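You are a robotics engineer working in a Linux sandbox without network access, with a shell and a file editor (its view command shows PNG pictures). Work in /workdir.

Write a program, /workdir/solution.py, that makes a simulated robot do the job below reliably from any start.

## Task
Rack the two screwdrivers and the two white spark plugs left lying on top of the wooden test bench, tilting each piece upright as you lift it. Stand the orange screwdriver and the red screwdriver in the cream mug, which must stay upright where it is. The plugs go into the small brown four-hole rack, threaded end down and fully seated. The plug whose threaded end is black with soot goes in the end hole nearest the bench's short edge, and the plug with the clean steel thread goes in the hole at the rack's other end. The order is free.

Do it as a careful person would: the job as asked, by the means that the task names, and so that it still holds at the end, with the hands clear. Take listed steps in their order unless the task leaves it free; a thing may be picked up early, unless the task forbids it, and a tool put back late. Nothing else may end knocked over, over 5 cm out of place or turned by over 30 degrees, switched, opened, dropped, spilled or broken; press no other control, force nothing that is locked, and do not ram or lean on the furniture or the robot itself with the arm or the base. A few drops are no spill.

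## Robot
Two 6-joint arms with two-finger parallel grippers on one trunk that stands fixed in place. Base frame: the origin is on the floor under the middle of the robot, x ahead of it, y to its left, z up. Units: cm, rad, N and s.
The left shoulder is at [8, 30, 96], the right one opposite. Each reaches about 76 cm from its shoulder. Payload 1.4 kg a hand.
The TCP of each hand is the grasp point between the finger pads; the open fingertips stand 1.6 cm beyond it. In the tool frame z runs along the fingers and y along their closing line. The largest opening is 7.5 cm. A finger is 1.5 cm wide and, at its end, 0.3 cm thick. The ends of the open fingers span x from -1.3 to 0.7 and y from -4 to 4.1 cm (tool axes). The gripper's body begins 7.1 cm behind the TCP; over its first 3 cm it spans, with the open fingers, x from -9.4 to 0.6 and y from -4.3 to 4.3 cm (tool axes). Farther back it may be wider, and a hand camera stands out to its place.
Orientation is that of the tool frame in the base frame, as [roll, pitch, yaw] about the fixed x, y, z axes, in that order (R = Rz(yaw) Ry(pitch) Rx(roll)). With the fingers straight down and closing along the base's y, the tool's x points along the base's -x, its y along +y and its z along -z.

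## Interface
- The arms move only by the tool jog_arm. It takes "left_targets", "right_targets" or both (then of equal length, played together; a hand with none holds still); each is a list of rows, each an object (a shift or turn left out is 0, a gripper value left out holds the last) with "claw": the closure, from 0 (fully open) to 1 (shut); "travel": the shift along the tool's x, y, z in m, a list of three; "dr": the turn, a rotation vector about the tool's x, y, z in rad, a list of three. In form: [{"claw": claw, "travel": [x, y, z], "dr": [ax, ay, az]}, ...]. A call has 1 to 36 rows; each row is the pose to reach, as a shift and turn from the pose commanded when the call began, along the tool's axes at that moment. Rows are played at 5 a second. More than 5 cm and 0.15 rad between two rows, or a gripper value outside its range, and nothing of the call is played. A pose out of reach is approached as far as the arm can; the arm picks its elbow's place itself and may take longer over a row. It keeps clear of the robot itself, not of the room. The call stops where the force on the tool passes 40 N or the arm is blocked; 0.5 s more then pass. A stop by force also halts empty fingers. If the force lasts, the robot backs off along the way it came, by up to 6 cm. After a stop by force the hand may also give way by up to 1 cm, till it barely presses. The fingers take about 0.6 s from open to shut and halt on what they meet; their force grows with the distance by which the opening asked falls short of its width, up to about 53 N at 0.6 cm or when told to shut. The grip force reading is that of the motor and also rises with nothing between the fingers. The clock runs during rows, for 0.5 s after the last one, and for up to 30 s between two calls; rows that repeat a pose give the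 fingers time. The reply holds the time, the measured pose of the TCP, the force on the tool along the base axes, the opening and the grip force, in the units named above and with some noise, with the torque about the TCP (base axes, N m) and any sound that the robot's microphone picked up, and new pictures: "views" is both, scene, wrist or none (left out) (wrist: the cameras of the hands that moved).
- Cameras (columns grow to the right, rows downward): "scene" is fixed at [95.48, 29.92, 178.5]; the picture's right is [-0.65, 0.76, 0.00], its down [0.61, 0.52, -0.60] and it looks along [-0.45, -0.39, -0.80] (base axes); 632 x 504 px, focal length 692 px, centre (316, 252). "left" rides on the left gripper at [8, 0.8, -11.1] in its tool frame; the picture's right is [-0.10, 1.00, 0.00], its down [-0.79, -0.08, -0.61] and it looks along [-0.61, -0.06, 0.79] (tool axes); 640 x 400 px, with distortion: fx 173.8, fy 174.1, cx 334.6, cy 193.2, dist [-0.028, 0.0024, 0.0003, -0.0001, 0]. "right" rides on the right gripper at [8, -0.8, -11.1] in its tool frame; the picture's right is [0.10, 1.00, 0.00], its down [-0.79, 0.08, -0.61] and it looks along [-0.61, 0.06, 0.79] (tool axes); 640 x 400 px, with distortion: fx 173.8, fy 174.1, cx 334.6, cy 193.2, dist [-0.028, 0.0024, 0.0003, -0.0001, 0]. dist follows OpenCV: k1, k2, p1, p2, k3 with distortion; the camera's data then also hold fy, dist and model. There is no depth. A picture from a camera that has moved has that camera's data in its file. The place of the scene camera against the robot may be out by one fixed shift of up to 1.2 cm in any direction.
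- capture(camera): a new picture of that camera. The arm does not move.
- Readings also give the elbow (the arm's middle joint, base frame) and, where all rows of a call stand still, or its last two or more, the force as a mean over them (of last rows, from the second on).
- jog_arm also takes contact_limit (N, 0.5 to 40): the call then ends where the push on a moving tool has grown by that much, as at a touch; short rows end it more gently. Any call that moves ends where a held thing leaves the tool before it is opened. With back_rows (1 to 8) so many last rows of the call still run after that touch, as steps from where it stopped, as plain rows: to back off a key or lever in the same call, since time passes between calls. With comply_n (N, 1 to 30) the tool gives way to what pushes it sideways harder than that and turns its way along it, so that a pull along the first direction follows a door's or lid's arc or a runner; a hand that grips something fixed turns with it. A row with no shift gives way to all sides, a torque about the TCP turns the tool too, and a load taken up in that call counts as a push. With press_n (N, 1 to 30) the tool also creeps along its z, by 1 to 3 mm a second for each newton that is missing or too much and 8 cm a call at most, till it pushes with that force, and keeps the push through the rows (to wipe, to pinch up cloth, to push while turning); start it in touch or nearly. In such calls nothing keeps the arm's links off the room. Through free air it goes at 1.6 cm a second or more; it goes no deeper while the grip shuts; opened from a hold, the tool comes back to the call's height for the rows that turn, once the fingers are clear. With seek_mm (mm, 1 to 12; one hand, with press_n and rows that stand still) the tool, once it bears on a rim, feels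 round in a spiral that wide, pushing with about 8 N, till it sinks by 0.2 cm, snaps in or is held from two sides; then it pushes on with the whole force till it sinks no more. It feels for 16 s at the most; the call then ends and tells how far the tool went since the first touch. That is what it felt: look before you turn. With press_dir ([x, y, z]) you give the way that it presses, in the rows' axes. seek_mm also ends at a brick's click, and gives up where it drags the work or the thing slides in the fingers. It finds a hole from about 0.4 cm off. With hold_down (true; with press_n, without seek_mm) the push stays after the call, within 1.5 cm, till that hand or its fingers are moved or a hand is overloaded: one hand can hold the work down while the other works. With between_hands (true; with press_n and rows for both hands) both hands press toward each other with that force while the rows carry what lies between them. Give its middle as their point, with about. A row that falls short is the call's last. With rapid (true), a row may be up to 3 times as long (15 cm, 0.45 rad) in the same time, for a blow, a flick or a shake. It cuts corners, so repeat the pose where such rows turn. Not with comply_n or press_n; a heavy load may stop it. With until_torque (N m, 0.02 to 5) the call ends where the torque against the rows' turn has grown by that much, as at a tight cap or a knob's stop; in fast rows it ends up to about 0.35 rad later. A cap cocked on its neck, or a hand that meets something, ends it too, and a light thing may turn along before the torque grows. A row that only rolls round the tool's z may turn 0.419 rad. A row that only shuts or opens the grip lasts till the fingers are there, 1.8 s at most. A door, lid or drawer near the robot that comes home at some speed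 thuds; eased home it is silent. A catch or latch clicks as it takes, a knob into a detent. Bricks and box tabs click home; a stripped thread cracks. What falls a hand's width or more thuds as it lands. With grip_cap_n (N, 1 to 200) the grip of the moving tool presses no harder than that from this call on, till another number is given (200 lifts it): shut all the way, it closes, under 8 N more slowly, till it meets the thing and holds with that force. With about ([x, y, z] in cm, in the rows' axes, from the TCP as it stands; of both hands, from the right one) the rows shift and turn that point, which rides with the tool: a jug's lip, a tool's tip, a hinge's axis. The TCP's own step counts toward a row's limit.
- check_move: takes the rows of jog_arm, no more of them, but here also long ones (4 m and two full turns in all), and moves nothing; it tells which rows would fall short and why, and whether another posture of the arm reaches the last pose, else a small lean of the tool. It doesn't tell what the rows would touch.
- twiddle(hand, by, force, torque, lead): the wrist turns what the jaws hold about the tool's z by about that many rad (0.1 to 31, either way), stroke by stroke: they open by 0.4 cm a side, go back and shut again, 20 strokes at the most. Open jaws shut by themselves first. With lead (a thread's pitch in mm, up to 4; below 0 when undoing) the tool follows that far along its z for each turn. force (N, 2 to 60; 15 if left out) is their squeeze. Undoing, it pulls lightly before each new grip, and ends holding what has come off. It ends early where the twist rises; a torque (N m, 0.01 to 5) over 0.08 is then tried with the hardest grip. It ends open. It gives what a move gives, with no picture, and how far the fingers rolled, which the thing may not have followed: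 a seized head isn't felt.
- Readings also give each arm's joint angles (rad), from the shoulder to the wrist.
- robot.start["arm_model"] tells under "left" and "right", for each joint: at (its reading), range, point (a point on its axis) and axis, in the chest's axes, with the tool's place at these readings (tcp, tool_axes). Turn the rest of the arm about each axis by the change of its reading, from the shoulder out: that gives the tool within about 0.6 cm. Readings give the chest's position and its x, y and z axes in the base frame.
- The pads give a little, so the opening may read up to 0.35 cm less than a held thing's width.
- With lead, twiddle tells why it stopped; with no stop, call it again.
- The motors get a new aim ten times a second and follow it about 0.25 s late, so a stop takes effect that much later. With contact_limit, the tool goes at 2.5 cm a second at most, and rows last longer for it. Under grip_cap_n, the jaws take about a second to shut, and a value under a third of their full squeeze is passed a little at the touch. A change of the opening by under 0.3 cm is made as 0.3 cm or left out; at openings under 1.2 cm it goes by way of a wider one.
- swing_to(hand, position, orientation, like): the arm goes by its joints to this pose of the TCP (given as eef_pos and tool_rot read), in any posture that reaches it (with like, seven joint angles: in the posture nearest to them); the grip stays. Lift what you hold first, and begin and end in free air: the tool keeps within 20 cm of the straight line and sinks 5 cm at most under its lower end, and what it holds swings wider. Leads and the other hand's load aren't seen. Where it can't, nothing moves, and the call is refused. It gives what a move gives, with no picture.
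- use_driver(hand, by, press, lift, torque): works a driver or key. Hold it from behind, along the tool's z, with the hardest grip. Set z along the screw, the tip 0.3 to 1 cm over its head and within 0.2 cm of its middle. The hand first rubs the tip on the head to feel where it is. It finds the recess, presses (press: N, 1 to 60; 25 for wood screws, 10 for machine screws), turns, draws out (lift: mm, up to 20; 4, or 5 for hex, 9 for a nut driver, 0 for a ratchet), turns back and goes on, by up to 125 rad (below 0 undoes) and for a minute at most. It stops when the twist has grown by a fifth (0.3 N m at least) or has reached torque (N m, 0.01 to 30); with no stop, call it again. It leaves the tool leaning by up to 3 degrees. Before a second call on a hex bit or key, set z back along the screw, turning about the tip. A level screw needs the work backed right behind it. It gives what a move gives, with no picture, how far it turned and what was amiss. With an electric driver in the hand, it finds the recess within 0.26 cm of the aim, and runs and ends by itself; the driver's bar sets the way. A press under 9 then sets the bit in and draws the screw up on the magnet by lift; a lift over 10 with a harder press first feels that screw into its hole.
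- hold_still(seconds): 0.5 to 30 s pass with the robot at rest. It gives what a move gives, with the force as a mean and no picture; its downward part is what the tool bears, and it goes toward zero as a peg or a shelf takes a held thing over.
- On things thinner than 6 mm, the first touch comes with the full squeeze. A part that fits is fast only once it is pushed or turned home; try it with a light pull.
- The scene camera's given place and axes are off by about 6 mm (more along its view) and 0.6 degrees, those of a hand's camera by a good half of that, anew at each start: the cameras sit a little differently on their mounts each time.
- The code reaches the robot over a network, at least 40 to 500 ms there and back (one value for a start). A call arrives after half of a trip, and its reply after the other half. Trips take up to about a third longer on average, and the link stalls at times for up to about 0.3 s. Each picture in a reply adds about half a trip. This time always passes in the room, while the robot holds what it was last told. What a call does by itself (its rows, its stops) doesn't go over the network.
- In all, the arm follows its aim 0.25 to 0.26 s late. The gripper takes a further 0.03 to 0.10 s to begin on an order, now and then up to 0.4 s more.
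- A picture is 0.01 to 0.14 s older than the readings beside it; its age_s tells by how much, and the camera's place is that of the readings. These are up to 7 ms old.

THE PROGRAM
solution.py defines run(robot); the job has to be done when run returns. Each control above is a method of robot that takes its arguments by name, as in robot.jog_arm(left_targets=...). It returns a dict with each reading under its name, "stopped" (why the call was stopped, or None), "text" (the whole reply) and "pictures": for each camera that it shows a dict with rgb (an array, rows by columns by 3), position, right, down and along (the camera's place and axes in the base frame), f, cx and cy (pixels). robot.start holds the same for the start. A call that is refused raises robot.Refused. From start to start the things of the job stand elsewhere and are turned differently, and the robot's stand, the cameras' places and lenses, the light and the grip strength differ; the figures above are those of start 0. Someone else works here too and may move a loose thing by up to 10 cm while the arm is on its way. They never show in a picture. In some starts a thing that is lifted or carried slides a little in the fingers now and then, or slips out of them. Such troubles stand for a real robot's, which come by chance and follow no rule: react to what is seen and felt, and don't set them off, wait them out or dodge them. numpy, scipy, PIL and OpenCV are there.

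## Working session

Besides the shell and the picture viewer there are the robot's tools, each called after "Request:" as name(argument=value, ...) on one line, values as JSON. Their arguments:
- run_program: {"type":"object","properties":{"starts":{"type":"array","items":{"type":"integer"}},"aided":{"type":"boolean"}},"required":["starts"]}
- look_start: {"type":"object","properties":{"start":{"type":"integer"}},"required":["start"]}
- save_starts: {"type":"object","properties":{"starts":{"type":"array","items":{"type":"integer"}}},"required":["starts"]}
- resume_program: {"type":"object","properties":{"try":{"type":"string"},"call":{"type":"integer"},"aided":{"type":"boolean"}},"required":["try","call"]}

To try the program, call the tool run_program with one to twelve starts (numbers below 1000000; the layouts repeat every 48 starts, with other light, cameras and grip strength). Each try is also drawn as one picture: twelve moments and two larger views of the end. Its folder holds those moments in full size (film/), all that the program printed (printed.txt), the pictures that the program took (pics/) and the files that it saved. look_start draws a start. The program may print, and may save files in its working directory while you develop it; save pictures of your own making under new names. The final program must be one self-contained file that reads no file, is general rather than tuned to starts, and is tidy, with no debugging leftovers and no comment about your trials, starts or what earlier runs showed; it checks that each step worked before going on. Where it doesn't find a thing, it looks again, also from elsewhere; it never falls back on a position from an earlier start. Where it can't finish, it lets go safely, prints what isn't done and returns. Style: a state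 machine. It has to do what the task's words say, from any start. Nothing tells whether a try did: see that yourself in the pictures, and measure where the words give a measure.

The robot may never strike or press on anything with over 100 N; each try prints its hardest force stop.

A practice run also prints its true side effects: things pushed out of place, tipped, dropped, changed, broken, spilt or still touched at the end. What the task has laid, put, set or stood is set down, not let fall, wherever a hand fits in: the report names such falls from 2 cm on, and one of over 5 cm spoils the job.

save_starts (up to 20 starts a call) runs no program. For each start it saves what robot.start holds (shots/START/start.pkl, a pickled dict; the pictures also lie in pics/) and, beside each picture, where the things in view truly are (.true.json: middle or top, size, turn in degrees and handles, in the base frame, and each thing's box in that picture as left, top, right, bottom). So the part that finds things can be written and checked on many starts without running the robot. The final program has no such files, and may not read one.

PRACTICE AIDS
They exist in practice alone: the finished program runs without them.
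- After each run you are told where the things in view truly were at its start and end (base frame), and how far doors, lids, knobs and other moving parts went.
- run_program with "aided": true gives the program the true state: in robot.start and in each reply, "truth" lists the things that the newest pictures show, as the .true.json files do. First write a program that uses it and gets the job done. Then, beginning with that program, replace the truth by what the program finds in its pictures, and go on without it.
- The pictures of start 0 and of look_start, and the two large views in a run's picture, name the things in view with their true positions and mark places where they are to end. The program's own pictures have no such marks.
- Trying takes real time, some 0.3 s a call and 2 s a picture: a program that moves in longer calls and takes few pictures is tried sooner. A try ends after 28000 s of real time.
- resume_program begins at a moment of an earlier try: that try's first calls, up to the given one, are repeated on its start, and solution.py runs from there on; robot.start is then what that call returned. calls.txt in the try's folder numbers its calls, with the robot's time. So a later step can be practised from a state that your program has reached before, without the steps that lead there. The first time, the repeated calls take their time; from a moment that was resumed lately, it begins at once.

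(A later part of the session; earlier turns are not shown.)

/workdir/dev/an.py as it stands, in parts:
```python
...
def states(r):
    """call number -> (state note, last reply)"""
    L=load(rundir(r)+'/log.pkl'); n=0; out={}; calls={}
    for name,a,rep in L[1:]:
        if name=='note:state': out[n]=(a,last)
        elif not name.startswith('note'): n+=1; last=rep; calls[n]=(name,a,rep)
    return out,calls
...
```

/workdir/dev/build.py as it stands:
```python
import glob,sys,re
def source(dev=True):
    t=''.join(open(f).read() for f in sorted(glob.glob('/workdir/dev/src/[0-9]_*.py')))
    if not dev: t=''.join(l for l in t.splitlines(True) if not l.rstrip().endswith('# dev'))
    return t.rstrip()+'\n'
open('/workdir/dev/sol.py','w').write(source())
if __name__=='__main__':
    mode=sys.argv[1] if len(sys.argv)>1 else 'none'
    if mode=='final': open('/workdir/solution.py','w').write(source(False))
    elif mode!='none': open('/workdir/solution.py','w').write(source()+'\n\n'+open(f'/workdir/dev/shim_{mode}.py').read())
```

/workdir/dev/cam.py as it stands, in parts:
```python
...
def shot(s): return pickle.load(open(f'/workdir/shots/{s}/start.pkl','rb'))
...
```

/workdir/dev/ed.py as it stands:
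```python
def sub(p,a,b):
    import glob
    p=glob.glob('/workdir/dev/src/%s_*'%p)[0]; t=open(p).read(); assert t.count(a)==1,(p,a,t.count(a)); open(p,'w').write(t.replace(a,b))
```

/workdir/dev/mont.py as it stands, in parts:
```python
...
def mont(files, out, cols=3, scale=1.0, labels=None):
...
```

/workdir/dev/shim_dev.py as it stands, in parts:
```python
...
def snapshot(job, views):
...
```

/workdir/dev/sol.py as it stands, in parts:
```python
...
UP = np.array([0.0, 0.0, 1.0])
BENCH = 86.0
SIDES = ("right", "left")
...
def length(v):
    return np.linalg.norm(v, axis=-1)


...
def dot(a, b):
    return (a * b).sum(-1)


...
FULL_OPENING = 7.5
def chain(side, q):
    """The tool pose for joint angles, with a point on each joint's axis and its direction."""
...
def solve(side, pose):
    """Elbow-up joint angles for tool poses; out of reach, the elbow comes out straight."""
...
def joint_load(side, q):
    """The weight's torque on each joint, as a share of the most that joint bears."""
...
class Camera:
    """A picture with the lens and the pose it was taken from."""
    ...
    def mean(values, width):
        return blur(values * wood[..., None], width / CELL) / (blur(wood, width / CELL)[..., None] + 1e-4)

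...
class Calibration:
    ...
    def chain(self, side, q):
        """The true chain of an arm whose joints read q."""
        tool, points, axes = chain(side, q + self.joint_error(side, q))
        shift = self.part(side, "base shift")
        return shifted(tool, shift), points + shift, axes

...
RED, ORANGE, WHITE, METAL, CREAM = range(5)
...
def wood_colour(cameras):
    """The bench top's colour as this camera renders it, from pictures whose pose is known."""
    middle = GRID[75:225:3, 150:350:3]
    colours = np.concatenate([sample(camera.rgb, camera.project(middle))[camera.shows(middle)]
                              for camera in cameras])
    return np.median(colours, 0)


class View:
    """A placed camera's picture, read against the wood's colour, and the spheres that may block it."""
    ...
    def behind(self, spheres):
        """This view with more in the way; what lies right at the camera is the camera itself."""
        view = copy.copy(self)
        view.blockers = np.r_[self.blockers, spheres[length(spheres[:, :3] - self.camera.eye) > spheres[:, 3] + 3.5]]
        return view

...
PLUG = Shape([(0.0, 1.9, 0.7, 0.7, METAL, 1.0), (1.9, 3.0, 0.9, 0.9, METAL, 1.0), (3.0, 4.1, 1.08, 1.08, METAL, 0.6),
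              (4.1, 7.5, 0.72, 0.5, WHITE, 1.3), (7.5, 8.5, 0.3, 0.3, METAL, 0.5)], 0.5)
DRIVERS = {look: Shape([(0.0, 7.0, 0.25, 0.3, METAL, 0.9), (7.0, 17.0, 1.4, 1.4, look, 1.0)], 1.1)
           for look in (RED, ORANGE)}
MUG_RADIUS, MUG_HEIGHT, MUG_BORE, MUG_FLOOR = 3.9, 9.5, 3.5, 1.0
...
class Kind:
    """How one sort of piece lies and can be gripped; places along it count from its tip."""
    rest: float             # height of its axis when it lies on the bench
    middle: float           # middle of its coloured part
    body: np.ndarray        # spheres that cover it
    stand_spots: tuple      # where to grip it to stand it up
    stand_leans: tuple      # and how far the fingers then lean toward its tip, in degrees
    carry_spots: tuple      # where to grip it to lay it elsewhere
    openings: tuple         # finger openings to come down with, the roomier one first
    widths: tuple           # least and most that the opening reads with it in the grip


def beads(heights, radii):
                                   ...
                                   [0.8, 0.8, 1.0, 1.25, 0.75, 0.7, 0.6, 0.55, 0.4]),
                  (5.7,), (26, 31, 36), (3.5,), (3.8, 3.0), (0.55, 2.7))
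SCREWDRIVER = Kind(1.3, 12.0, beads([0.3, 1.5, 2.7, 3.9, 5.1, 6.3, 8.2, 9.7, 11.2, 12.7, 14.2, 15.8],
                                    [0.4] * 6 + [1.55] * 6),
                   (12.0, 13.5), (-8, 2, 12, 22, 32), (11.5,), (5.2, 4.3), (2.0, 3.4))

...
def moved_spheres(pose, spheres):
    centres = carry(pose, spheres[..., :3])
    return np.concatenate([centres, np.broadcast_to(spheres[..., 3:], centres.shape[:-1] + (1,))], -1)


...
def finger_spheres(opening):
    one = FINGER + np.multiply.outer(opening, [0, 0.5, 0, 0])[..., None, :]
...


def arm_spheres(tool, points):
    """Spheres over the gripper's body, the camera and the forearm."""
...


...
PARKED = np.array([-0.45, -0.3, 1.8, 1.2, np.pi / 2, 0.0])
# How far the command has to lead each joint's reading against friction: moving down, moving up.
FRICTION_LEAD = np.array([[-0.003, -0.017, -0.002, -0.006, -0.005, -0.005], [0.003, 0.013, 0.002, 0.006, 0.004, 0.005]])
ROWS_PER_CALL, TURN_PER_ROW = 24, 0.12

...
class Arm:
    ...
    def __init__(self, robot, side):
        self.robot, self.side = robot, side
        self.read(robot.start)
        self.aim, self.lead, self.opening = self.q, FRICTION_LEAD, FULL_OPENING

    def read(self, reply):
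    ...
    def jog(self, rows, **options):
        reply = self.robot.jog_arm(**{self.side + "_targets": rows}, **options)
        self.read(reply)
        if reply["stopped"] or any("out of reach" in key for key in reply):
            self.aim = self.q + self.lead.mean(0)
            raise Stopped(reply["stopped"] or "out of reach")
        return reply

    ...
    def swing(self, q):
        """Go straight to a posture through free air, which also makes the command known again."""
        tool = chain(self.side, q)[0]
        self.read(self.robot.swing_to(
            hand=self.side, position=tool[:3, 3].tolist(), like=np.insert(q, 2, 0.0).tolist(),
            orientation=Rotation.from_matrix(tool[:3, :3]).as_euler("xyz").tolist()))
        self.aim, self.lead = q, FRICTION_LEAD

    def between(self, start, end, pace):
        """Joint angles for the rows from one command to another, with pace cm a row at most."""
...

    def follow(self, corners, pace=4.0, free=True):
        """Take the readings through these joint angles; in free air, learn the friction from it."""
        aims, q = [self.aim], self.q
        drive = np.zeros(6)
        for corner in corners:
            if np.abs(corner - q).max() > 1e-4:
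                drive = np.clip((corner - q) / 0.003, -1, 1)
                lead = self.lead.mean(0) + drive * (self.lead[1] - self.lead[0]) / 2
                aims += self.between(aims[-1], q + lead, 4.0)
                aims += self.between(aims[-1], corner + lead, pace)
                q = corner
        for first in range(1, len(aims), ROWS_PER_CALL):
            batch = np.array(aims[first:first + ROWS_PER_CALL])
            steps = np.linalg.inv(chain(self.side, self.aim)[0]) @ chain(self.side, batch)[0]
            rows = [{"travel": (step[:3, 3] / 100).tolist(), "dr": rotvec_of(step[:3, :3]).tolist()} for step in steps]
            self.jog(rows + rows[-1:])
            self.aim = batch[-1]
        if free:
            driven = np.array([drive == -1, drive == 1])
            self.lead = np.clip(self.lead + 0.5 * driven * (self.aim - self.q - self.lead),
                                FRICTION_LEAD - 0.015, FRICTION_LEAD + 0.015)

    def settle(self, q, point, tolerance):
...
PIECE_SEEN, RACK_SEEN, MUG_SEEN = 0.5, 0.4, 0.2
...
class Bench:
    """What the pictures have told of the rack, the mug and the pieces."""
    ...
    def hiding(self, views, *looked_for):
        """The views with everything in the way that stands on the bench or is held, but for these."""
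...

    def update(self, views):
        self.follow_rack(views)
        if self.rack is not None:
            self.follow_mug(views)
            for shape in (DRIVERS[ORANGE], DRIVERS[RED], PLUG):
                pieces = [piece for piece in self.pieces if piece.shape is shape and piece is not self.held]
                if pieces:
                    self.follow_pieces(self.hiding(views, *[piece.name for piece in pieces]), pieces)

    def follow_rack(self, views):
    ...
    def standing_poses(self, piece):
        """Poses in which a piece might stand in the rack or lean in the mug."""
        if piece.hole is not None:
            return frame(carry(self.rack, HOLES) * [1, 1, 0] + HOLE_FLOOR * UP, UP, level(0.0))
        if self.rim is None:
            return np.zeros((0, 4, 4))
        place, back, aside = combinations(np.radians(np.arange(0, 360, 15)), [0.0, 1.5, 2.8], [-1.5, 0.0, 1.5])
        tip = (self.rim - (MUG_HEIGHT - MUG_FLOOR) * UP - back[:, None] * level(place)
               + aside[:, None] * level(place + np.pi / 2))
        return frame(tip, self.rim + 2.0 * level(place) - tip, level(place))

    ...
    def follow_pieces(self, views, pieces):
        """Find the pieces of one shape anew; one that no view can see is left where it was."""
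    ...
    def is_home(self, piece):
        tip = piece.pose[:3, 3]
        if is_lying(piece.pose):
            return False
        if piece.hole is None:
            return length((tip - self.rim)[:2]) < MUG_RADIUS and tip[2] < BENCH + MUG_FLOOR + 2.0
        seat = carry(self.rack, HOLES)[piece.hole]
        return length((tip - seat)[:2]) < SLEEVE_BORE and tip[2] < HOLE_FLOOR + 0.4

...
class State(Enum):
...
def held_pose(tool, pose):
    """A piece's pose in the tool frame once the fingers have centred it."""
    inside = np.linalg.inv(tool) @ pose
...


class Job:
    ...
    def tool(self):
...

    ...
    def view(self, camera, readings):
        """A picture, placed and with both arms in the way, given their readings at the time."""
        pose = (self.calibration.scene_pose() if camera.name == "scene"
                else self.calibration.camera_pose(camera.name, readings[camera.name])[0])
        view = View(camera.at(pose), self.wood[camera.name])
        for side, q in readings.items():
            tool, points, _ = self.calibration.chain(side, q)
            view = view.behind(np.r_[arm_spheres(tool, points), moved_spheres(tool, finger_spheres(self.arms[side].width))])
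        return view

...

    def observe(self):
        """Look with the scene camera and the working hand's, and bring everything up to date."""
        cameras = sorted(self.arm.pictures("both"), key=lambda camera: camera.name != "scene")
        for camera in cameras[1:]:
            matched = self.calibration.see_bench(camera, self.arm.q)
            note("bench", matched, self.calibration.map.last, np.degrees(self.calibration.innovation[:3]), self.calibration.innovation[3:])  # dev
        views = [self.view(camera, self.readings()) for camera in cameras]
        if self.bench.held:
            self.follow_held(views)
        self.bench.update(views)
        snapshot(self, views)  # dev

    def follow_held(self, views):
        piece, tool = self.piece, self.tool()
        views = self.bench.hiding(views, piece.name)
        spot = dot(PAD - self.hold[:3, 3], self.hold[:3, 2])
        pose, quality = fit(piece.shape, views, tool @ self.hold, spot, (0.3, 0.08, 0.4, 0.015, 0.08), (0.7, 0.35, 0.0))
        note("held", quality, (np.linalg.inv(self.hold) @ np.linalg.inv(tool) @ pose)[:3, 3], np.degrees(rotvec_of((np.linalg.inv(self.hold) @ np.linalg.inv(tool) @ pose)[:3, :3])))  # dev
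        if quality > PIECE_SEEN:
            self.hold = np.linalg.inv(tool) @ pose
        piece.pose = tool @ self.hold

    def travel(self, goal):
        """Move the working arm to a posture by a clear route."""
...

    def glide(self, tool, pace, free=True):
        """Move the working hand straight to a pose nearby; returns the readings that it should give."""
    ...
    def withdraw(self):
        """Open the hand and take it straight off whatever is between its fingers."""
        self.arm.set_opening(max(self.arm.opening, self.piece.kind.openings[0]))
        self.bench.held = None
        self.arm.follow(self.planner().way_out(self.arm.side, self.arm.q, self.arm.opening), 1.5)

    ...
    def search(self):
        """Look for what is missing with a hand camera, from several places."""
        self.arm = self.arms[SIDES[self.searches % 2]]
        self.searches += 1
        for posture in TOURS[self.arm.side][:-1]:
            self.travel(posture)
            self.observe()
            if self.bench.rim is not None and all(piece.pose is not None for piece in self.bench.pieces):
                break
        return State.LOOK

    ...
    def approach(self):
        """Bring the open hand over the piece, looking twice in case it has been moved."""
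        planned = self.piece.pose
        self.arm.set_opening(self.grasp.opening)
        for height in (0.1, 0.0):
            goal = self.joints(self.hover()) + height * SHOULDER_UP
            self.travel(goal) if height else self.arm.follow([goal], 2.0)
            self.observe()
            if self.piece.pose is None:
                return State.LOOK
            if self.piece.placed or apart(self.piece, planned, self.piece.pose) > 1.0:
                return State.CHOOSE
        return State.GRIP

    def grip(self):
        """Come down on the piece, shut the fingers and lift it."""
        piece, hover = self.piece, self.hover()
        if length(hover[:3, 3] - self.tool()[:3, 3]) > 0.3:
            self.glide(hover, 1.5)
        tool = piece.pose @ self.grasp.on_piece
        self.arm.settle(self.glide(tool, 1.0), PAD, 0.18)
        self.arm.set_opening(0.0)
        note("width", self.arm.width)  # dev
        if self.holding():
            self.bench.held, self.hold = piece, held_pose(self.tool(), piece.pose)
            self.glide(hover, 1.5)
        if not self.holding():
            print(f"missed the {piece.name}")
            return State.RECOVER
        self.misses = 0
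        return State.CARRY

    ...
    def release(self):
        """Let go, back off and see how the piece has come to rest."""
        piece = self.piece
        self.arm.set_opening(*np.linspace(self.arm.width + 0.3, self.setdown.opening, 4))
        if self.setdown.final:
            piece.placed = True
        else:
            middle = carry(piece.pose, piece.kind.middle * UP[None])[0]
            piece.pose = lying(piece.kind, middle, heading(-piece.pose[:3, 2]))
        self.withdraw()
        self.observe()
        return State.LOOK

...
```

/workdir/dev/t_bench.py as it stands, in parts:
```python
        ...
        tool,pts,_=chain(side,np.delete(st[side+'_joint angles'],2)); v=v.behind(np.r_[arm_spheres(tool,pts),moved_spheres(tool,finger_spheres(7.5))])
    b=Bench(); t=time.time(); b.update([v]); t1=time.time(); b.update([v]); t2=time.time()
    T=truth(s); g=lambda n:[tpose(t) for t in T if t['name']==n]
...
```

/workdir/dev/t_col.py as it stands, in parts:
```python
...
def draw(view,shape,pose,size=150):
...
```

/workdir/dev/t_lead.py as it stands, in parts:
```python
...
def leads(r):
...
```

View /workdir/dev/m1.png

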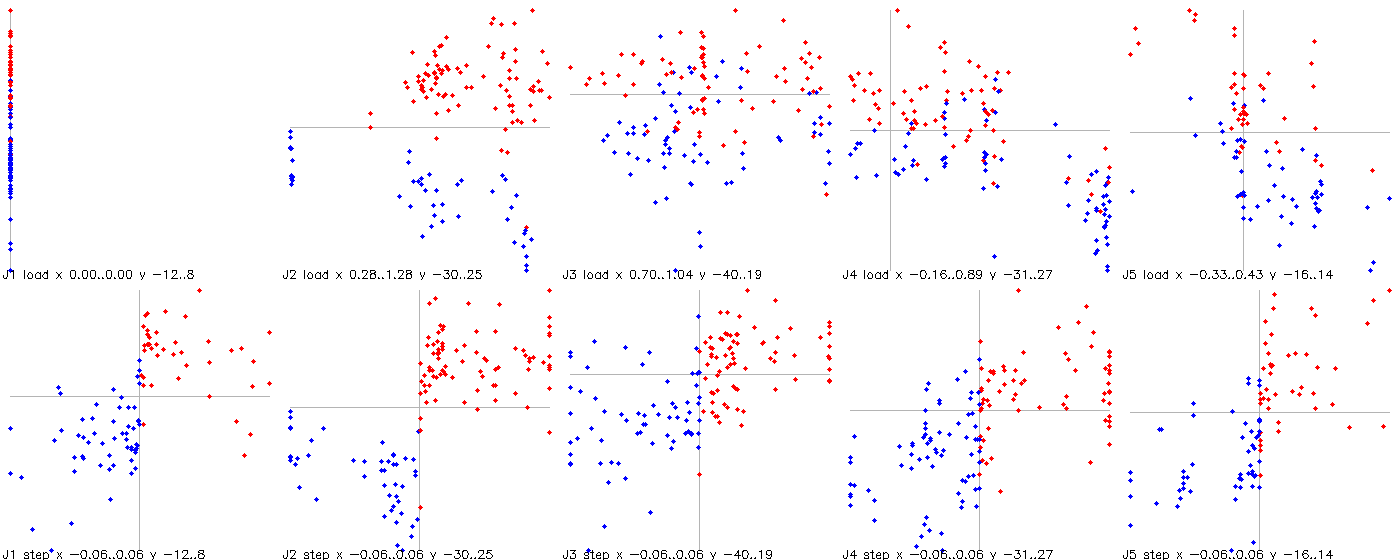

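```bash
cd /workdir/dev; python - <<'E'
from t_lead import *
np.set_printoptions(precision=0)
O=leads('006_start0'); _,C=states('006_start0')
for n,side,q,d,v,m,w in O:
    if 30<n<56 or 86<n<108:
        a=chain(side,q+d)[0][:3,3]-chain(side,q)[0][:3,3]
        print(n,'gap',d*1e3,'last step',v*1e3,'moved',m*1e3,'cart %.1f %.1f %.1f'%tuple(a),'load',joint_load(side,q)[1:5]*100,len(C[n][1][side+'_targets']))
for n in (41,42,43,44,45): print(n,C[n][0],np.array(C[n][2]['right_joint angles'])*1000,C[n][2]['time'])
E
```

```text
31 gap [  3.  17. -16.  15.   3.  -4.] last step [ 53.  86. -79.   0.   3. -62.] moved [ 633. 1019. -934.  -11.   36. -748.] cart -0.0 0.1 -0.4 load [105.  88.  32.  -3.] 14
33 gap [  2.  22. -14.   9.   5.  -1.] last step [ 1. 36. -4.  5.  1.  3.] moved [ 2. 98. -5. 13.  2. 17.] cart 0.0 0.0 -0.7 load [110.  87.  23.  -3.] 5
35 gap [  3.  15. -10.   3.   1.  -3.] last step [ -0.   4.   7.  -4.   0. -16.] moved [ -2.   5.  25. -14.   0. -17.] cart 0.1 0.1 -0.4 load [110.  87.  22.  -3.] 3
36 gap [-6.  8.  7. -8. -3. -6.] last step [ -2.   6.  29. -37.  -0.  -2.] moved [  -5.   23.  122. -149.    0.   -5.] cart -0.0 -0.3 -0.6 load [111.  87.  22.  -3.] 6
37 gap [ -7. -15.   8.  -6.  -4.  -8.] last step [-4. -8.  8. -6. -2. -3.] moved [ 0. -2.  3. -5.  0.  0.] cart 0.1 -0.3 0.5 load [111.  87.  22.  -3.] 3
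38 gap [ -7. -11.  -1.   7.  -2.  -8.] last step [-2. -3.  3.  4.  0. -2.] moved [-2. -7. 12. -9. -2. -2.] cart 0.0 -0.4 0.5 load [111.  88.  23.  -3.] 2
40 gap [  6.  -5. -35.  20.   7.   7.] last step [  4.   0. -44.  46.   1.   3.] moved [  11.  -19. -132.  162.    2.    9.] cart 0.2 0.3 1.2 load [110.  87.  22.  -3.] 6
41 gap [  1.  16. -23. -12.  -1.   2.] last step [-0. 35.  0. -0.  0.  0.] moved [   52.   110.   -98. -1529.  -225.   597.] cart 0.2 0.1 0.3 load [125. 104.  88.  -2.] 21
43 gap [ -2.  13.  -3. -31.  -7.   7.] last step [ -1.  10.  15. -30.  -2.   3.] moved [ -4.  36.  77. -98.  -6.  12.] cart 0.2 0.0 -0.1 load [127. 104.  88.  -2.] 6
44 gap [  1.  -1. -13. -24.  -2.   1.] last step [  1.  -0.  -5. -25.  -4.   2.] moved [  2.   0.  -9. -19.  -7.   4.] cart -0.1 0.1 1.3 load [127. 104.  87.  -2.] 3
46 gap [ -1. -12. -16. -12.   1.  -4.] last step [ -1.  -3. -22.  51.   4. -25.] moved [ -2.  -3. -21.  77.   6. -28.] cart -0.2 -0.2 1.9 load [127. 104.  88.  -2.] 3
47 gap [  1.  -0.  -7. -26.  -3.   1.] last step [  1.  -0.  -1. -26.  -2.   3.] moved [  2.   0.  -4. -21.  -2.   8.] cart -0.1 0.1 1.0 load [127. 104.  88.  -2.] 3
49 gap [ -4.   6.   8. -31.  -3.  -1.] last step [ -2.   8.   9. -17.  -2.  -0.] moved [ -31.   80.  234. -306.  -28.    0.] cart 0.0 -0.2 -0.1 load [128. 100.  88.  -2.] 18
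53 gap [ -3. -17.  11. -12.  -3.   4.] last step [ -8. -56.  92. -36.  -8.   1.] moved [ -33. -241.  411. -185.  -30.    0.] cart -0.2 -0.2 0.9 load [113.  95.  87.  -3.] 6
55 gap [ -3. -10.  13.   4.   2.   6.] last step [-36. -64.  18. 125.  15.   9.] moved [ -620. -1096.   301.  2115.   257.   159.] cart -0.4 0.1 -0.2 load [29. 87. 39. -0.] 19
88 gap [-5.  4.  4.  7. -7. -2.] last step [ 48.  87. -68. -10. -35. 136.] moved [ 588. 1054. -822. -138. -422. 1639.] cart -0.2 -0.2 -0.3 load [107.  89.  30.  22.] 14
90 gap [-1. -0. 14. -7.  2.  1.] last step [-0. 27.  9. -1.  0.  3.] moved [-2. 89. 16.  4.  0.  9.] cart -0.1 -0.1 -0.4 load [111.  87.  21.  22.] 5
92 gap [-3. 10.  6. -6.  4. -4.] last step [ -0.   8.  14. -23.   1.  -0.] moved [  -1.   37.   96. -138.    1.    0.] cart -0.0 -0.2 -0.7 load [112.  86.  21.  22.] 7
93 gap [-3.  7.  2. -8.  4. -5.] last step [-1.  6. -2. -3.  2. -2.] moved [ 0.  7. -2.  0.  0.  0.] cart 0.1 -0.2 -0.4 load [113.  86.  21.  22.] 3
95 gap [ -2. -10. -32.  19.   2.  -2.] last step [  0. -12. -23.  36.   1.  -0.] moved [  1. -63. -47. 126.   2.   0.] cart 0.3 -0.1 1.4 load [110.  87.  20.  22.] 6
96 gap [  2.   1.  -7. -18.   3.  -4.] last step [-1. 20. 11.  9. -5.  3.] moved [  480.   -39.  -101.  -892.   604. -1587.] cart 0.2 0.2 0.6 load [117. 103.  85.  -3.] 25
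97 gap [ 2.  8. -8. -9.  1. -1.] last step [ 0. 35.  0.  0.  0. -0.] moved [ 0. 63.  1. -9.  2. -3.] cart 0.2 0.2 0.0 load [121. 103.  83.  -4.] 3
99 gap [  6. -21.  12. -17.  12.  -4.] last step [  3.   0.  61. -95.   6.  -7.] moved [   4.   -4.  281. -385.   17.  -28.] cart -0.2 0.1 1.2 load [119. 101.  86.  -3.] 7
100 gap [  5. -29.   7. -15.   7.   1.] last step [  4. -10.   2.  -5.   4.   1.] moved [ 5. -5.  7. -7.  9.  0.] cart -0.2 0.2 1.9 load [119. 101.  86.  -3.] 4
101 gap [  3. -30.   0. -22.  -0.   1.] last step [ 1. -8. -1. -2. -1.  1.] moved [  2.  -7. -14.   5.  -3.   0.] cart -0.0 0.2 2.5 load [119. 101.  87.  -3.] 4
102 gap [  3. -22.   9. -22.   6.   1.] last step [ 0. -9. 12. -8.  2.  1.] moved [ -2. -12.  11.  -4.   1.   0.] cart -0.1 0.1 1.5 load [118. 101.  87.  -3.] 3
104 gap [  4. -24.  -2. -19.   2.  -5.] last step [   5.  -11.  102. -172.    7.  -11.] moved [   9.  -20.  215. -347.   18.  -17.] cart -0.1 0.2 2.1 load [114.  97.  89.  -1.] 3
105 gap [  2.  -8. -10.  -8.  -4.  -3.] last step [ -0.  -0. -11.   0.  -5.  -1.] moved [ -2.  -1. -16.   7.  -7.   0.] cart 0.0 0.3 1.2 load [115.  97.  89.  -1.] 3
106 gap [  3.  -4.   4. -16.   2.   1.] last step [ 2.  1.  5. -7.  2. -1.] moved [  2.   1.   5. -10.   2.  -4.] cart -0.1 0.1 0.4 load [115.  97.  89.  -1.] 3
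41 jog_arm [ 234.  920.    0.  803. -349. 1381. -157.] 110.2
42 jog_arm [ 234.  920.    0.  803. -349. 1381. -157.] 111.0
43 jog_arm [ 230.  956.    0.  880. -447. 1375. -145.] 114.8
44 jog_arm [ 232.  956.    0.  871. -466. 1368. -141.] 116.0
45 jog_arm [ 232.  956.    0.  871. -466. 1368. -141.] 116.8
```

```bash
cd /workdir/dev; cat > t_lead2.py <<'E'
from t_lead import *
np.set_printoptions(precision=1)
def feats(o):
    n,side,q,d,v,m,w=o; tool,pts,ax=chain(side,q); lever=dot(ax,np.cross(tool[:3,3]-pts,-UP))/100
    drive=np.clip(v/0.003,-1,1)
    return np.stack([drive,np.ones(6),joint_load(side,q),lever*(0.8<w<2.35),lever*(2.35<w<3.2)],1)
for r in sys.argv[1:]:
  for side in SIDES:
    O=[o for o in leads(r) if o[1]==side and np.abs(o[5]).max()>0.01]
    if len(O)<20: continue
    F=np.array([feats(o) for o in O]); D=np.array([o[3] for o in O]); R=np.zeros_like(D); print(r,side,len(O))
    for j in range(6):
        k=np.abs(np.array([o[5][j] for o in O]))>0.003
        c=np.linalg.solve(F[k,j].T@F[k,j]+np.diag([.01,1,.3,.01,.01]),F[k,j].T@D[k,j]); R[:,j]=D[:,j]-F[:,j]@c; print('  J',j+1,c*1e3,'rms %.1f'%(R[k,j].std()*1e3))
    E=np.array([chain(side,o[2]+x)[0][:3,3]-chain(side,o[2])[0][:3,3] for o,x in zip(O,R)]); print('  cart rms mm',E.std(0)*10,'90%',np.percentile(np.abs(E),90,axis=0)*10)
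E
python t_lead2.py 006_start0 005_start3 005_start26
```

```text
006_start0 right 137
  J 1 [ 3.7 -0.3  0.   0.   0. ] rms 2.6
  J 2 [12.9  5.3 -6.7 -9.2  0.5] rms 5.3
  J 3 [  7.   -4.7   2.6  -6.2 -14.1] rms 8.3
  J 4 [  6.2   2.2  -6.4 -45.9 -66.5] rms 6.4
  J 5 [  4.9  -0.2  -6.  -54.1  11.8] rms 3.0
  J 6 [  4.4  -0.1  -0.3 -13.3   3.5] rms 3.2
  cart rms mm [1.2 1.  2.3] 90% [1.9 1.6 3.7]Traceback (most recent call last):
  File "/workdir/dev/t_lead2.py", line 9, in <module>
    O=[o for o in leads(r) if o[1]==side and np.abs(o[5]).max()>0.01]
                  ~~~~~^^^
  File "/workdir/dev/t_lead.py", line 15, in leads
    out.append((n,side,q,A[-1]-q,A[-2]-(A[-3] if len(A)>2 else a0),q-prev[side],rep[side+'_grip_width']))
                                 ~^^^^
IndexError: index -2 is out of bounds for axis 0 with size 1
```

```bash
cd /workdir/dev; python - <<'E'
from ed import sub
sub(5,'''# How far the command has to lead each joint's reading against friction: moving down, moving up.
FRICTION_LEAD = np.array([[-0.003, -0.017, -0.002, -0.006, -0.005, -0.005], [0.003, 0.013, 0.002, 0.006, 0.004, 0.005]])
''','''# How far the command has to lead each joint against its friction, and how far it gives per N cm.
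FRICTION = np.array([0.0035, 0.014, 0.005, 0.006, 0.005, 0.0045])
GIVE = np.array([1.3, 1.3, 1.5, 10.0, 10.0, 10.0]) * 1e-4
''')
sub(5,'''        self.aim, self.lead, self.opening = self.q, FRICTION_LEAD, FULL_OPENING
''','''        self.aim, self.opening, self.weight = self.q, FULL_OPENING, 0.0
        self.friction, self.bias = FRICTION, np.zeros(6)
''')
sub(5,'''            self.aim = self.q + self.lead.mean(0)
''','''            self.aim = self.q
''')
sub(5,'''        self.aim, self.lead = q, FRICTION_LEAD
''','''        self.aim, self.bias = q, np.zeros(6)

    def command_for(self, q, drive):
        """The command that brings the readings to q; drive tells which way each joint comes."""
        tool, points, axes = chain(self.side, q)
        lever = dot(axes, np.cross(tool[:3, 3] - points, -UP))
        return q + drive * self.friction + self.bias - self.weight * lever * GIVE
''')
sub(5,'''                lead = self.lead.mean(0) + drive * (self.lead[1] - self.lead[0]) / 2
                aims += self.between(aims[-1], q + lead, 4.0)
                aims += self.between(aims[-1], corner + lead, pace)
''','''                aims += self.between(aims[-1], self.command_for(q, drive), 4.0)
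                aims += self.between(aims[-1], self.command_for(corner, drive), pace)
''')
sub(5,'''            driven = np.array([drive == -1, drive == 1])
            self.lead = np.clip(self.lead + 0.5 * driven * (self.aim - self.q - self.lead),
                                FRICTION_LEAD - 0.015, FRICTION_LEAD + 0.015)
''','''            short = (q - self.q) * (np.abs(drive) == 1)
            self.bias = np.clip(self.bias + 0.35 * short, -0.02, 0.02)
            self.friction = np.clip(self.friction + 0.12 * short * drive, 0.4 * FRICTION, 2 * FRICTION)
''')
sub(4,'''    widths: tuple           # least and most that the opening reads with it in the grip
''','''    widths: tuple           # least and most that the opening reads with it in the grip
    weight: float           # in N
''')
sub(4,'(0.55, 2.7))','(0.55, 2.7), 0.5)')
sub(4,'(2.0, 3.4))','(2.0, 3.4), 0.68)')
sub(7,'''            self.bench.held, self.hold = piece, held_pose(self.tool(), piece.pose)
            self.glide(hover, 1.5)
''','''            self.bench.held, self.hold, self.arm.weight = piece, held_pose(self.tool(), piece.pose), piece.kind.weight
            self.observe()  # dev
            self.glide(hover, 1.5)
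            self.observe()  # dev
''')
sub(7,'''        self.bench.held = None
''','''        self.bench.held, self.arm.weight = None, 0.0
''')
sub(7,'''        if quality > PIECE_SEEN:
            self.hold = np.linalg.inv(tool) @ pose
''','''        if quality > PIECE_SEEN and False:
            self.hold = np.linalg.inv(tool) @ pose
''')
sub(7,'''    def observe(self):
        """Look with the scene camera and the working hand's, and bring everything up to date."""''','''    def observe(self, *pieces):
        """Look with the scene camera and the working hand's; follow the holders, the load and these pieces."""''')
sub(7,'''        self.bench.update(views)
        snapshot(self, views)  # dev

    def follow_held''','''        self.bench.update(views, pieces)
        snapshot(self, views)  # dev

    def follow_held''')
sub(7,'''        self.bench.update(views)
        snapshot(self, views)  # dev
        return State.LOOK''','''        self.bench.update(views, self.bench.pieces)
        snapshot(self, views)  # dev
        return State.LOOK''')
sub(7,'''        self.bench.update(views)
        snapshot(self, views)  # dev
        if all''','''        self.bench.update(views, self.bench.pieces)
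        snapshot(self, views)  # dev
        if all''')
sub(7,'''            self.travel(posture)
            self.observe()
''','''            self.travel(posture)
            self.observe(*self.bench.pieces)
''')
sub(7,'''self.arm.follow([goal], 2.0)
            self.observe()
''','''self.arm.follow([goal], 2.0)
            self.observe(self.piece)
''')
sub(7,'''        self.withdraw()
        self.observe()
''','''        self.withdraw()
        self.observe(piece)
''')
sub(7,'''            view = view.behind(np.r_[arm_spheres(tool, points), moved_spheres(tool, finger_spheres(self.arms[side].width))])
''','''            fingers = finger_spheres(self.arms[side].width)
            fingers[:, 3] = np.maximum(fingers[:, 3], 0.3 - 0.2 * fingers[:, 2]) + 0.1
            view = view.behind(np.r_[arm_spheres(tool, points), moved_spheres(tool, fingers)])
''')
sub(6,'''    def update(self, views):''','''    def update(self, views, wanted):
        """Follow the rack, the mug, and the wanted pieces along with any that look the same."""''')
sub(6,'''            for shape in (DRIVERS[ORANGE], DRIVERS[RED], PLUG):
                pieces = [piece for piece in self.pieces if piece.shape is shape and piece is not self.held]
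                if pieces:
                    self.follow_pieces(self.hiding(views, *[piece.name for piece in pieces]), pieces)
''','''            for shape in dict.fromkeys(piece.shape for piece in wanted):
                pieces = [piece for piece in self.pieces if piece.shape is shape and piece is not self.held]
                self.follow_pieces(self.hiding(views, *[piece.name for piece in pieces]), pieces)
''')
sub(6,'''            return length((tip - self.rim)[:2]) < MUG_RADIUS and tip[2] < BENCH + MUG_FLOOR + 2.0
''','''            mouth = tip + piece.pose[:3, 2] * (self.rim[2] - tip[2]) / piece.pose[2, 2]
            return length(mouth - self.rim) < MUG_BORE and tip[2] < BENCH + MUG_FLOOR + 2.5
''')
sub(6,'[0.0, 1.5, 2.8], [-1.5, 0.0, 1.5]','[1.2, 2.8], [-1.5, 0.0, 1.5]')
E
sed -i 's/b.update(\[v\])/b.update([v],b.pieces)/g' t_bench.py; python build.py dev; python - <<'E'
from an import *
from cam import shot,truth
from t_col import draw
import sol; sol.note=lambda *a:0
st=shot(14); c=Camera('scene',st['pictures']['scene']); v=View(c,wood_colour([c])); b=Bench(); b.update([v],b.pieces); print(b.pieces[1].pose,b.rack[:3,3])
mont([draw(v,b.pieces[1].shape,b.pieces[1].pose,300),cv2.resize(c.rgb[...,::-1].astype(np.uint8),(376,300))],'m1.png',2)
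E
```

```text
[[  0.     0.15  -0.99  72.22]
 [  0.    -0.99  -0.15 -18.66]
 [ -1.     0.     0.    87.3 ]
 [  0.     0.     0.     1.  ]] [50.3  17.74 89.49]
```

Request:
run_program(starts=[1,2,3,4], aided=true)

```text
start 1: the program ran to its end; ended at 609 s after 276 calls; force stops 0; side effects: none; picture: runs/007_start1/film.png
truly, at the start (base frame, cm): spare spark plug middle [57.0, -1.0, 87.0], turned 1.0 degrees; fourth plug rack hole top [64.5, 17.0, 87.2], turned 0.0 degrees; short screwdriver middle [49.6, -6.5, 87.3], turned 88.0 degrees; mug middle [74.3, -9.6, 90.7], turned -136.0 degrees; short screwdriver middle [55.0, -20.2, 87.3], turned 113.0 degrees; fouled spark plug middle [45.0, 0.9, 87.0], turned 0.0 degrees; first plug rack hole top [49.5, 17.0, 87.2], turned 0.0 degrees; plug tester blast button middle [51.0, 37.2, 91.2], slid to -0.0 (shut 0.0, open 0.5); plug tester power switch middle [59.0, 35.9, 90.0], turned to -0.0 degrees (shut 0.0, open 50.0); plug tester spark button middle [67.0, 37.2, 91.2], slid to -0.0 (shut 0.0, open 0.5); hitch ball middle [72.0, 28.0, 91.4], turned 0.0 degrees; test bench spark plug drawer middle [70.0, -3.7, 73.8], slid to 0.0 (shut 0.0, open 35.9)
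truly, at the end (base frame, cm): spare spark plug middle [64.5, 17.1, 91.3], turned 106.0 degrees; fourth plug rack hole top [64.5, 17.0, 87.2], turned 0.0 degrees; short screwdriver middle [76.4, -9.3, 94.2], turned 44.0 degrees; mug middle [74.3, -9.6, 90.7], turned -136.0 degrees; short screwdriver middle [74.6, -6.8, 94.6], turned 104.0 degrees; fouled spark plug middle [49.7, 17.2, 91.3], turned 102.0 degrees; first plug rack hole top [49.5, 17.0, 87.2], turned 0.0 degrees; plug tester blast button middle [51.0, 37.2, 91.2], slid to -0.0 (shut 0.0, open 0.5); plug tester power switch middle [59.0, 35.9, 90.0], turned to -0.0 degrees (shut 0.0, open 50.0); plug tester spark button middle [67.0, 37.2, 91.2], slid to -0.0 (shut 0.0, open 0.5)
truly, parts that move: plug tester blast button slides from 0 (shut) to 5 (open) mm: -0 at the start, -0 to -0 on the way, -0 at the end; plug tester power switch turns from 0 (shut) to 50 (open) degrees: -0 at the start, -0 to -0 on the way, -0 at the end; plug tester spark button slides from 0 (shut) to 5 (open) mm: -0 at the start, -0 to -0 on the way, -0 at the end; test bench spark plug drawer slides from 0 (shut) to 359 (open) mm: 0 at the start, 0 to 0 on the way, 0 at the end; test bench lamp drawer slides from 0 (shut) to 359 (open) mm: 0 at the start, 0 to 0 on the way, 0 at the end; lamp tester power switch turns from 0 (shut) to 50 (open) degrees: -0 at the start, -0 to -0 on the way, -0 at the end; lamp tester circuit dial turns from 0 (shut) to 135 (open) degrees: 0 at the start, 0 to 0 on the way, 0 at the end
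the sooty plug stopped 0.4 cm short
the sooty plug stopped 0.3 cm short
the sooty plug stopped 0.4 cm short
All four pieces are in place.

start 2: the program ran to its end; ended at 559 s after 242 calls; force stops 0; side effects: none; picture: runs/007_start2/film.png
truly, at the start (base frame, cm): spare spark plug middle [62.0, -1.0, 87.0], turned 1.0 degrees; fourth plug rack hole top [69.5, 17.0, 87.2], turned 0.0 degrees; short screwdriver middle [54.6, -6.5, 87.3], turned 88.0 degrees; mug middle [74.9, -16.5, 90.7], turned -82.0 degrees; short screwdriver middle [58.2, -17.8, 87.3], turned 22.0 degrees; fouled spark plug middle [50.0, 0.9, 87.0], turned 0.0 degrees; first plug rack hole top [54.5, 17.0, 87.2], turned 0.0 degrees; plug tester power switch middle [64.0, 35.9, 90.0], turned to -0.0 degrees (shut 0.0, open 50.0); plug tester spark button middle [72.0, 37.2, 91.2], slid to -0.0 (shut 0.0, open 0.5); hitch ball middle [77.0, 28.0, 91.4], turned 0.0 degrees
truly, at the end (base frame, cm): spare spark plug middle [69.4, 17.2, 91.3], turned -146.0 degrees; fourth plug rack hole top [69.5, 17.0, 87.2], turned 0.0 degrees; short screwdriver middle [72.9, -14.9, 94.7], turned 100.0 degrees; mug middle [74.9, -16.5, 90.7], turned -82.0 degrees; short screwdriver middle [76.0, -14.8, 94.2], turned 102.0 degrees; fouled spark plug middle [54.7, 17.1, 91.3], turned 115.0 degrees; first plug rack hole top [54.5, 17.0, 87.2], turned 0.0 degrees
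truly, parts that move: plug tester power switch turns from 0 (shut) to 50 (open) degrees: -0 at the start, -0 to -0 on the way, -0 at the end; plug tester spark button slides from 0 (shut) to 5 (open) mm: -0 at the start, -0 to -0 on the way, -0 at the end; plug tester blast button slides from 0 (shut) to 5 (open) mm: -0 at the start, -0 to -0 on the way, -0 at the end; test bench spark plug drawer slides from 0 (shut) to 359 (open) mm: 0 at the start, 0 to 0 on the way, 0 at the end; lamp tester power switch turns from 0 (shut) to 50 (open) degrees: -0 at the start, -0 to -0 on the way, -0 at the end; lamp tester circuit dial turns from 0 (shut) to 135 (open) degrees: 0 at the start, 0 to 0 on the way, 0 at the end
grip was interrupted: stopped in row 6 (left hand): the held thing left the tool; the commanded pose is now the measured one
the sooty plug stopped 0.6 cm short
All four pieces are in place.

start 3: the program ran to its end; ended at 718 s after 265 calls; force stops 0; side effects: none; picture: runs/007_start3/film.png
truly, at the start (base frame, cm): spare spark plug middle [57.0, -1.0, 87.0], turned 1.0 degrees; fourth plug rack hole top [64.5, 17.0, 87.2], turned 0.0 degrees; short screwdriver middle [49.6, -6.5, 87.3], turned 88.0 degrees; mug middle [67.2, 6.0, 90.7], turned -70.0 degrees; short screwdriver middle [58.2, -14.3, 87.3], turned -76.0 degrees; fouled spark plug middle [45.0, 0.9, 87.0], turned 0.0 degrees; first plug rack hole top [49.5, 17.0, 87.2], turned 0.0 degrees; plug tester blast button middle [51.0, 37.2, 91.2], slid to -0.0 (shut 0.0, open 0.5); plug tester power switch middle [59.0, 35.9, 90.0], turned to -0.0 degrees (shut 0.0, open 50.0); plug tester spark button middle [67.0, 37.2, 91.2], slid to -0.0 (shut 0.0,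 open 0.5); hitch ball middle [72.0, 28.0, 91.4], turned 0.0 degrees; test bench spark plug drawer middle [70.0, -3.7, 73.8], slid to 0.0 (shut 0.0, open 35.9)
truly, at the end (base frame, cm): spare spark plug middle [64.7, 16.8, 91.3], turned -26.0 degrees; fourth plug rack hole top [64.5, 17.0, 87.2], turned 0.0 degrees; short screwdriver middle [67.6, 6.9, 94.2], turned 118.0 degrees; mug middle [67.2, 6.0, 90.7], turned -70.0 degrees; short screwdriver middle [65.2, 8.9, 94.5], turned 114.0 degrees; fouled spark plug middle [49.6, 17.0, 91.3], turned 157.0 degrees; first plug rack hole top [49.5, 17.0, 87.2], turned 0.0 degrees; plug tester blast button middle [51.0, 37.2, 91.2], slid to -0.0 (shut 0.0, open 0.5); plug tester power switch middle [59.0, 35.9, 90.0], turned to -0.0 degrees (shut 0.0, open 50.0); plug tester spark button middle [67.0, 37.2, 91.2], slid to -0.0 (shut 0.0, open 0.5)
truly, parts that move: plug tester blast button slides from 0 (shut) to 5 (open) mm: -0 at the start, -0 to -0 on the way, -0 at the end; plug tester power switch turns from 0 (shut) to 50 (open) degrees: -0 at the start, -0 to -0 on the way, -0 at the end; plug tester spark button slides from 0 (shut) to 5 (open) mm: -0 at the start, -0 to -0 on the way, -0 at the end; test bench spark plug drawer slides from 0 (shut) to 359 (open) mm: 0 at the start, 0 to 0 on the way, 0 at the end; lamp tester power switch turns from 0 (shut) to 50 (open) degrees: -0 at the start, -0 to -0 on the way, -0 at the end; lamp tester circuit dial turns from 0 (shut) to 135 (open) degrees: 0 at the start, 0 to 0 on the way, 0 at the end
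grip was interrupted: stopped in row 6 (right hand): the held thing left the tool; the commanded pose is now the measured one
the sooty plug stopped 0.5 cm short
the sooty plug stopped 2.5 cm short
All four pieces are in place.

start 4: the program ran to its end; ended at 411 s after 177 calls; force stops 0; side effects: none; picture: runs/007_start4/film.png
truly, at the start (base frame, cm): spare spark plug middle [57.0, -6.0, 87.0], turned 1.0 degrees; fourth plug rack hole top [64.5, 12.0, 87.2], turned 0.0 degrees; short screwdriver middle [49.6, -11.5, 87.3], turned 88.0 degrees; mug middle [71.1, -4.3, 90.7], turned 132.0 degrees; short screwdriver middle [58.4, -23.9, 87.3], turned -78.0 degrees; fouled spark plug middle [45.0, -4.1, 87.0], turned 0.0 degrees; first plug rack hole top [49.5, 12.0, 87.2], turned 0.0 degrees; plug tester power switch middle [59.0, 30.9, 90.0], turned to -0.0 degrees (shut 0.0, open 50.0); plug tester spark button middle [67.0, 32.2, 91.2], slid to -0.0 (shut 0.0, open 0.5); test bench spark plug drawer middle [70.0, -8.7, 73.8], slid to 0.0 (shut 0.0, open 35.9); hitch ball middle [72.0, 23.0, 91.4], turned 0.0 degrees; test bench lamp drawer middle [70.0, -8.7, 63.3], slid to 0.0 (shut 0.0, open 35.9)
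truly, at the end (base frame, cm): spare spark plug middle [64.6, 12.1, 91.3], turned 114.0 degrees; fourth plug rack hole top [64.5, 12.0, 87.2], turned 0.0 degrees; short screwdriver middle [73.1, -4.7, 94.2], turned 75.0 degrees; mug middle [71.1, -4.3, 90.7], turned 132.0 degrees; short screwdriver middle [71.1, -7.1, 94.7], turned 127.0 degrees; fouled spark plug middle [49.6, 12.2, 91.3], turned 94.0 degrees; first plug rack hole top [49.5, 12.0, 87.2], turned 0.0 degrees; plug tester blast button middle [51.0, 32.2, 91.2], slid to -0.0 (shut 0.0, open 0.5); plug tester power switch middle [59.0, 30.9, 90.0], turned to -0.0 degrees (shut 0.0, open 50.0); plug tester spark button middle [67.0, 32.2, 91.2], slid to -0.0 (shut 0.0, open 0.5)
truly, parts that move: plug tester power switch turns from 0 (shut) to 50 (open) degrees: -0 at the start, -0 to -0 on the way, -0 at the end; plug tester spark button slides from 0 (shut) to 5 (open) mm: -0 at the start, -0 to -0 on the way, -0 at the end; test bench spark plug drawer slides from 0 (shut) to 359 (open) mm: 0 at the start, 0 to 0 on the way, 0 at the end; test bench lamp drawer slides from 0 (shut) to 359 (open) mm: 0 at the start, 0 to 0 on the way, 0 at the end; plug tester blast button slides from 0 (shut) to 5 (open) mm: -0 at the start, -0 to -0 on the way, -0 at the end; lamp tester power switch turns from 0 (shut) to 50 (open) degrees: -0 at the start, -0 to -0 on the way, -0 at the end; lamp tester circuit dial turns from 0 (shut) to 135 (open) degrees: 0 at the start, 0 to 0 on the way, 0 at the end
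All four pieces are in place.
```

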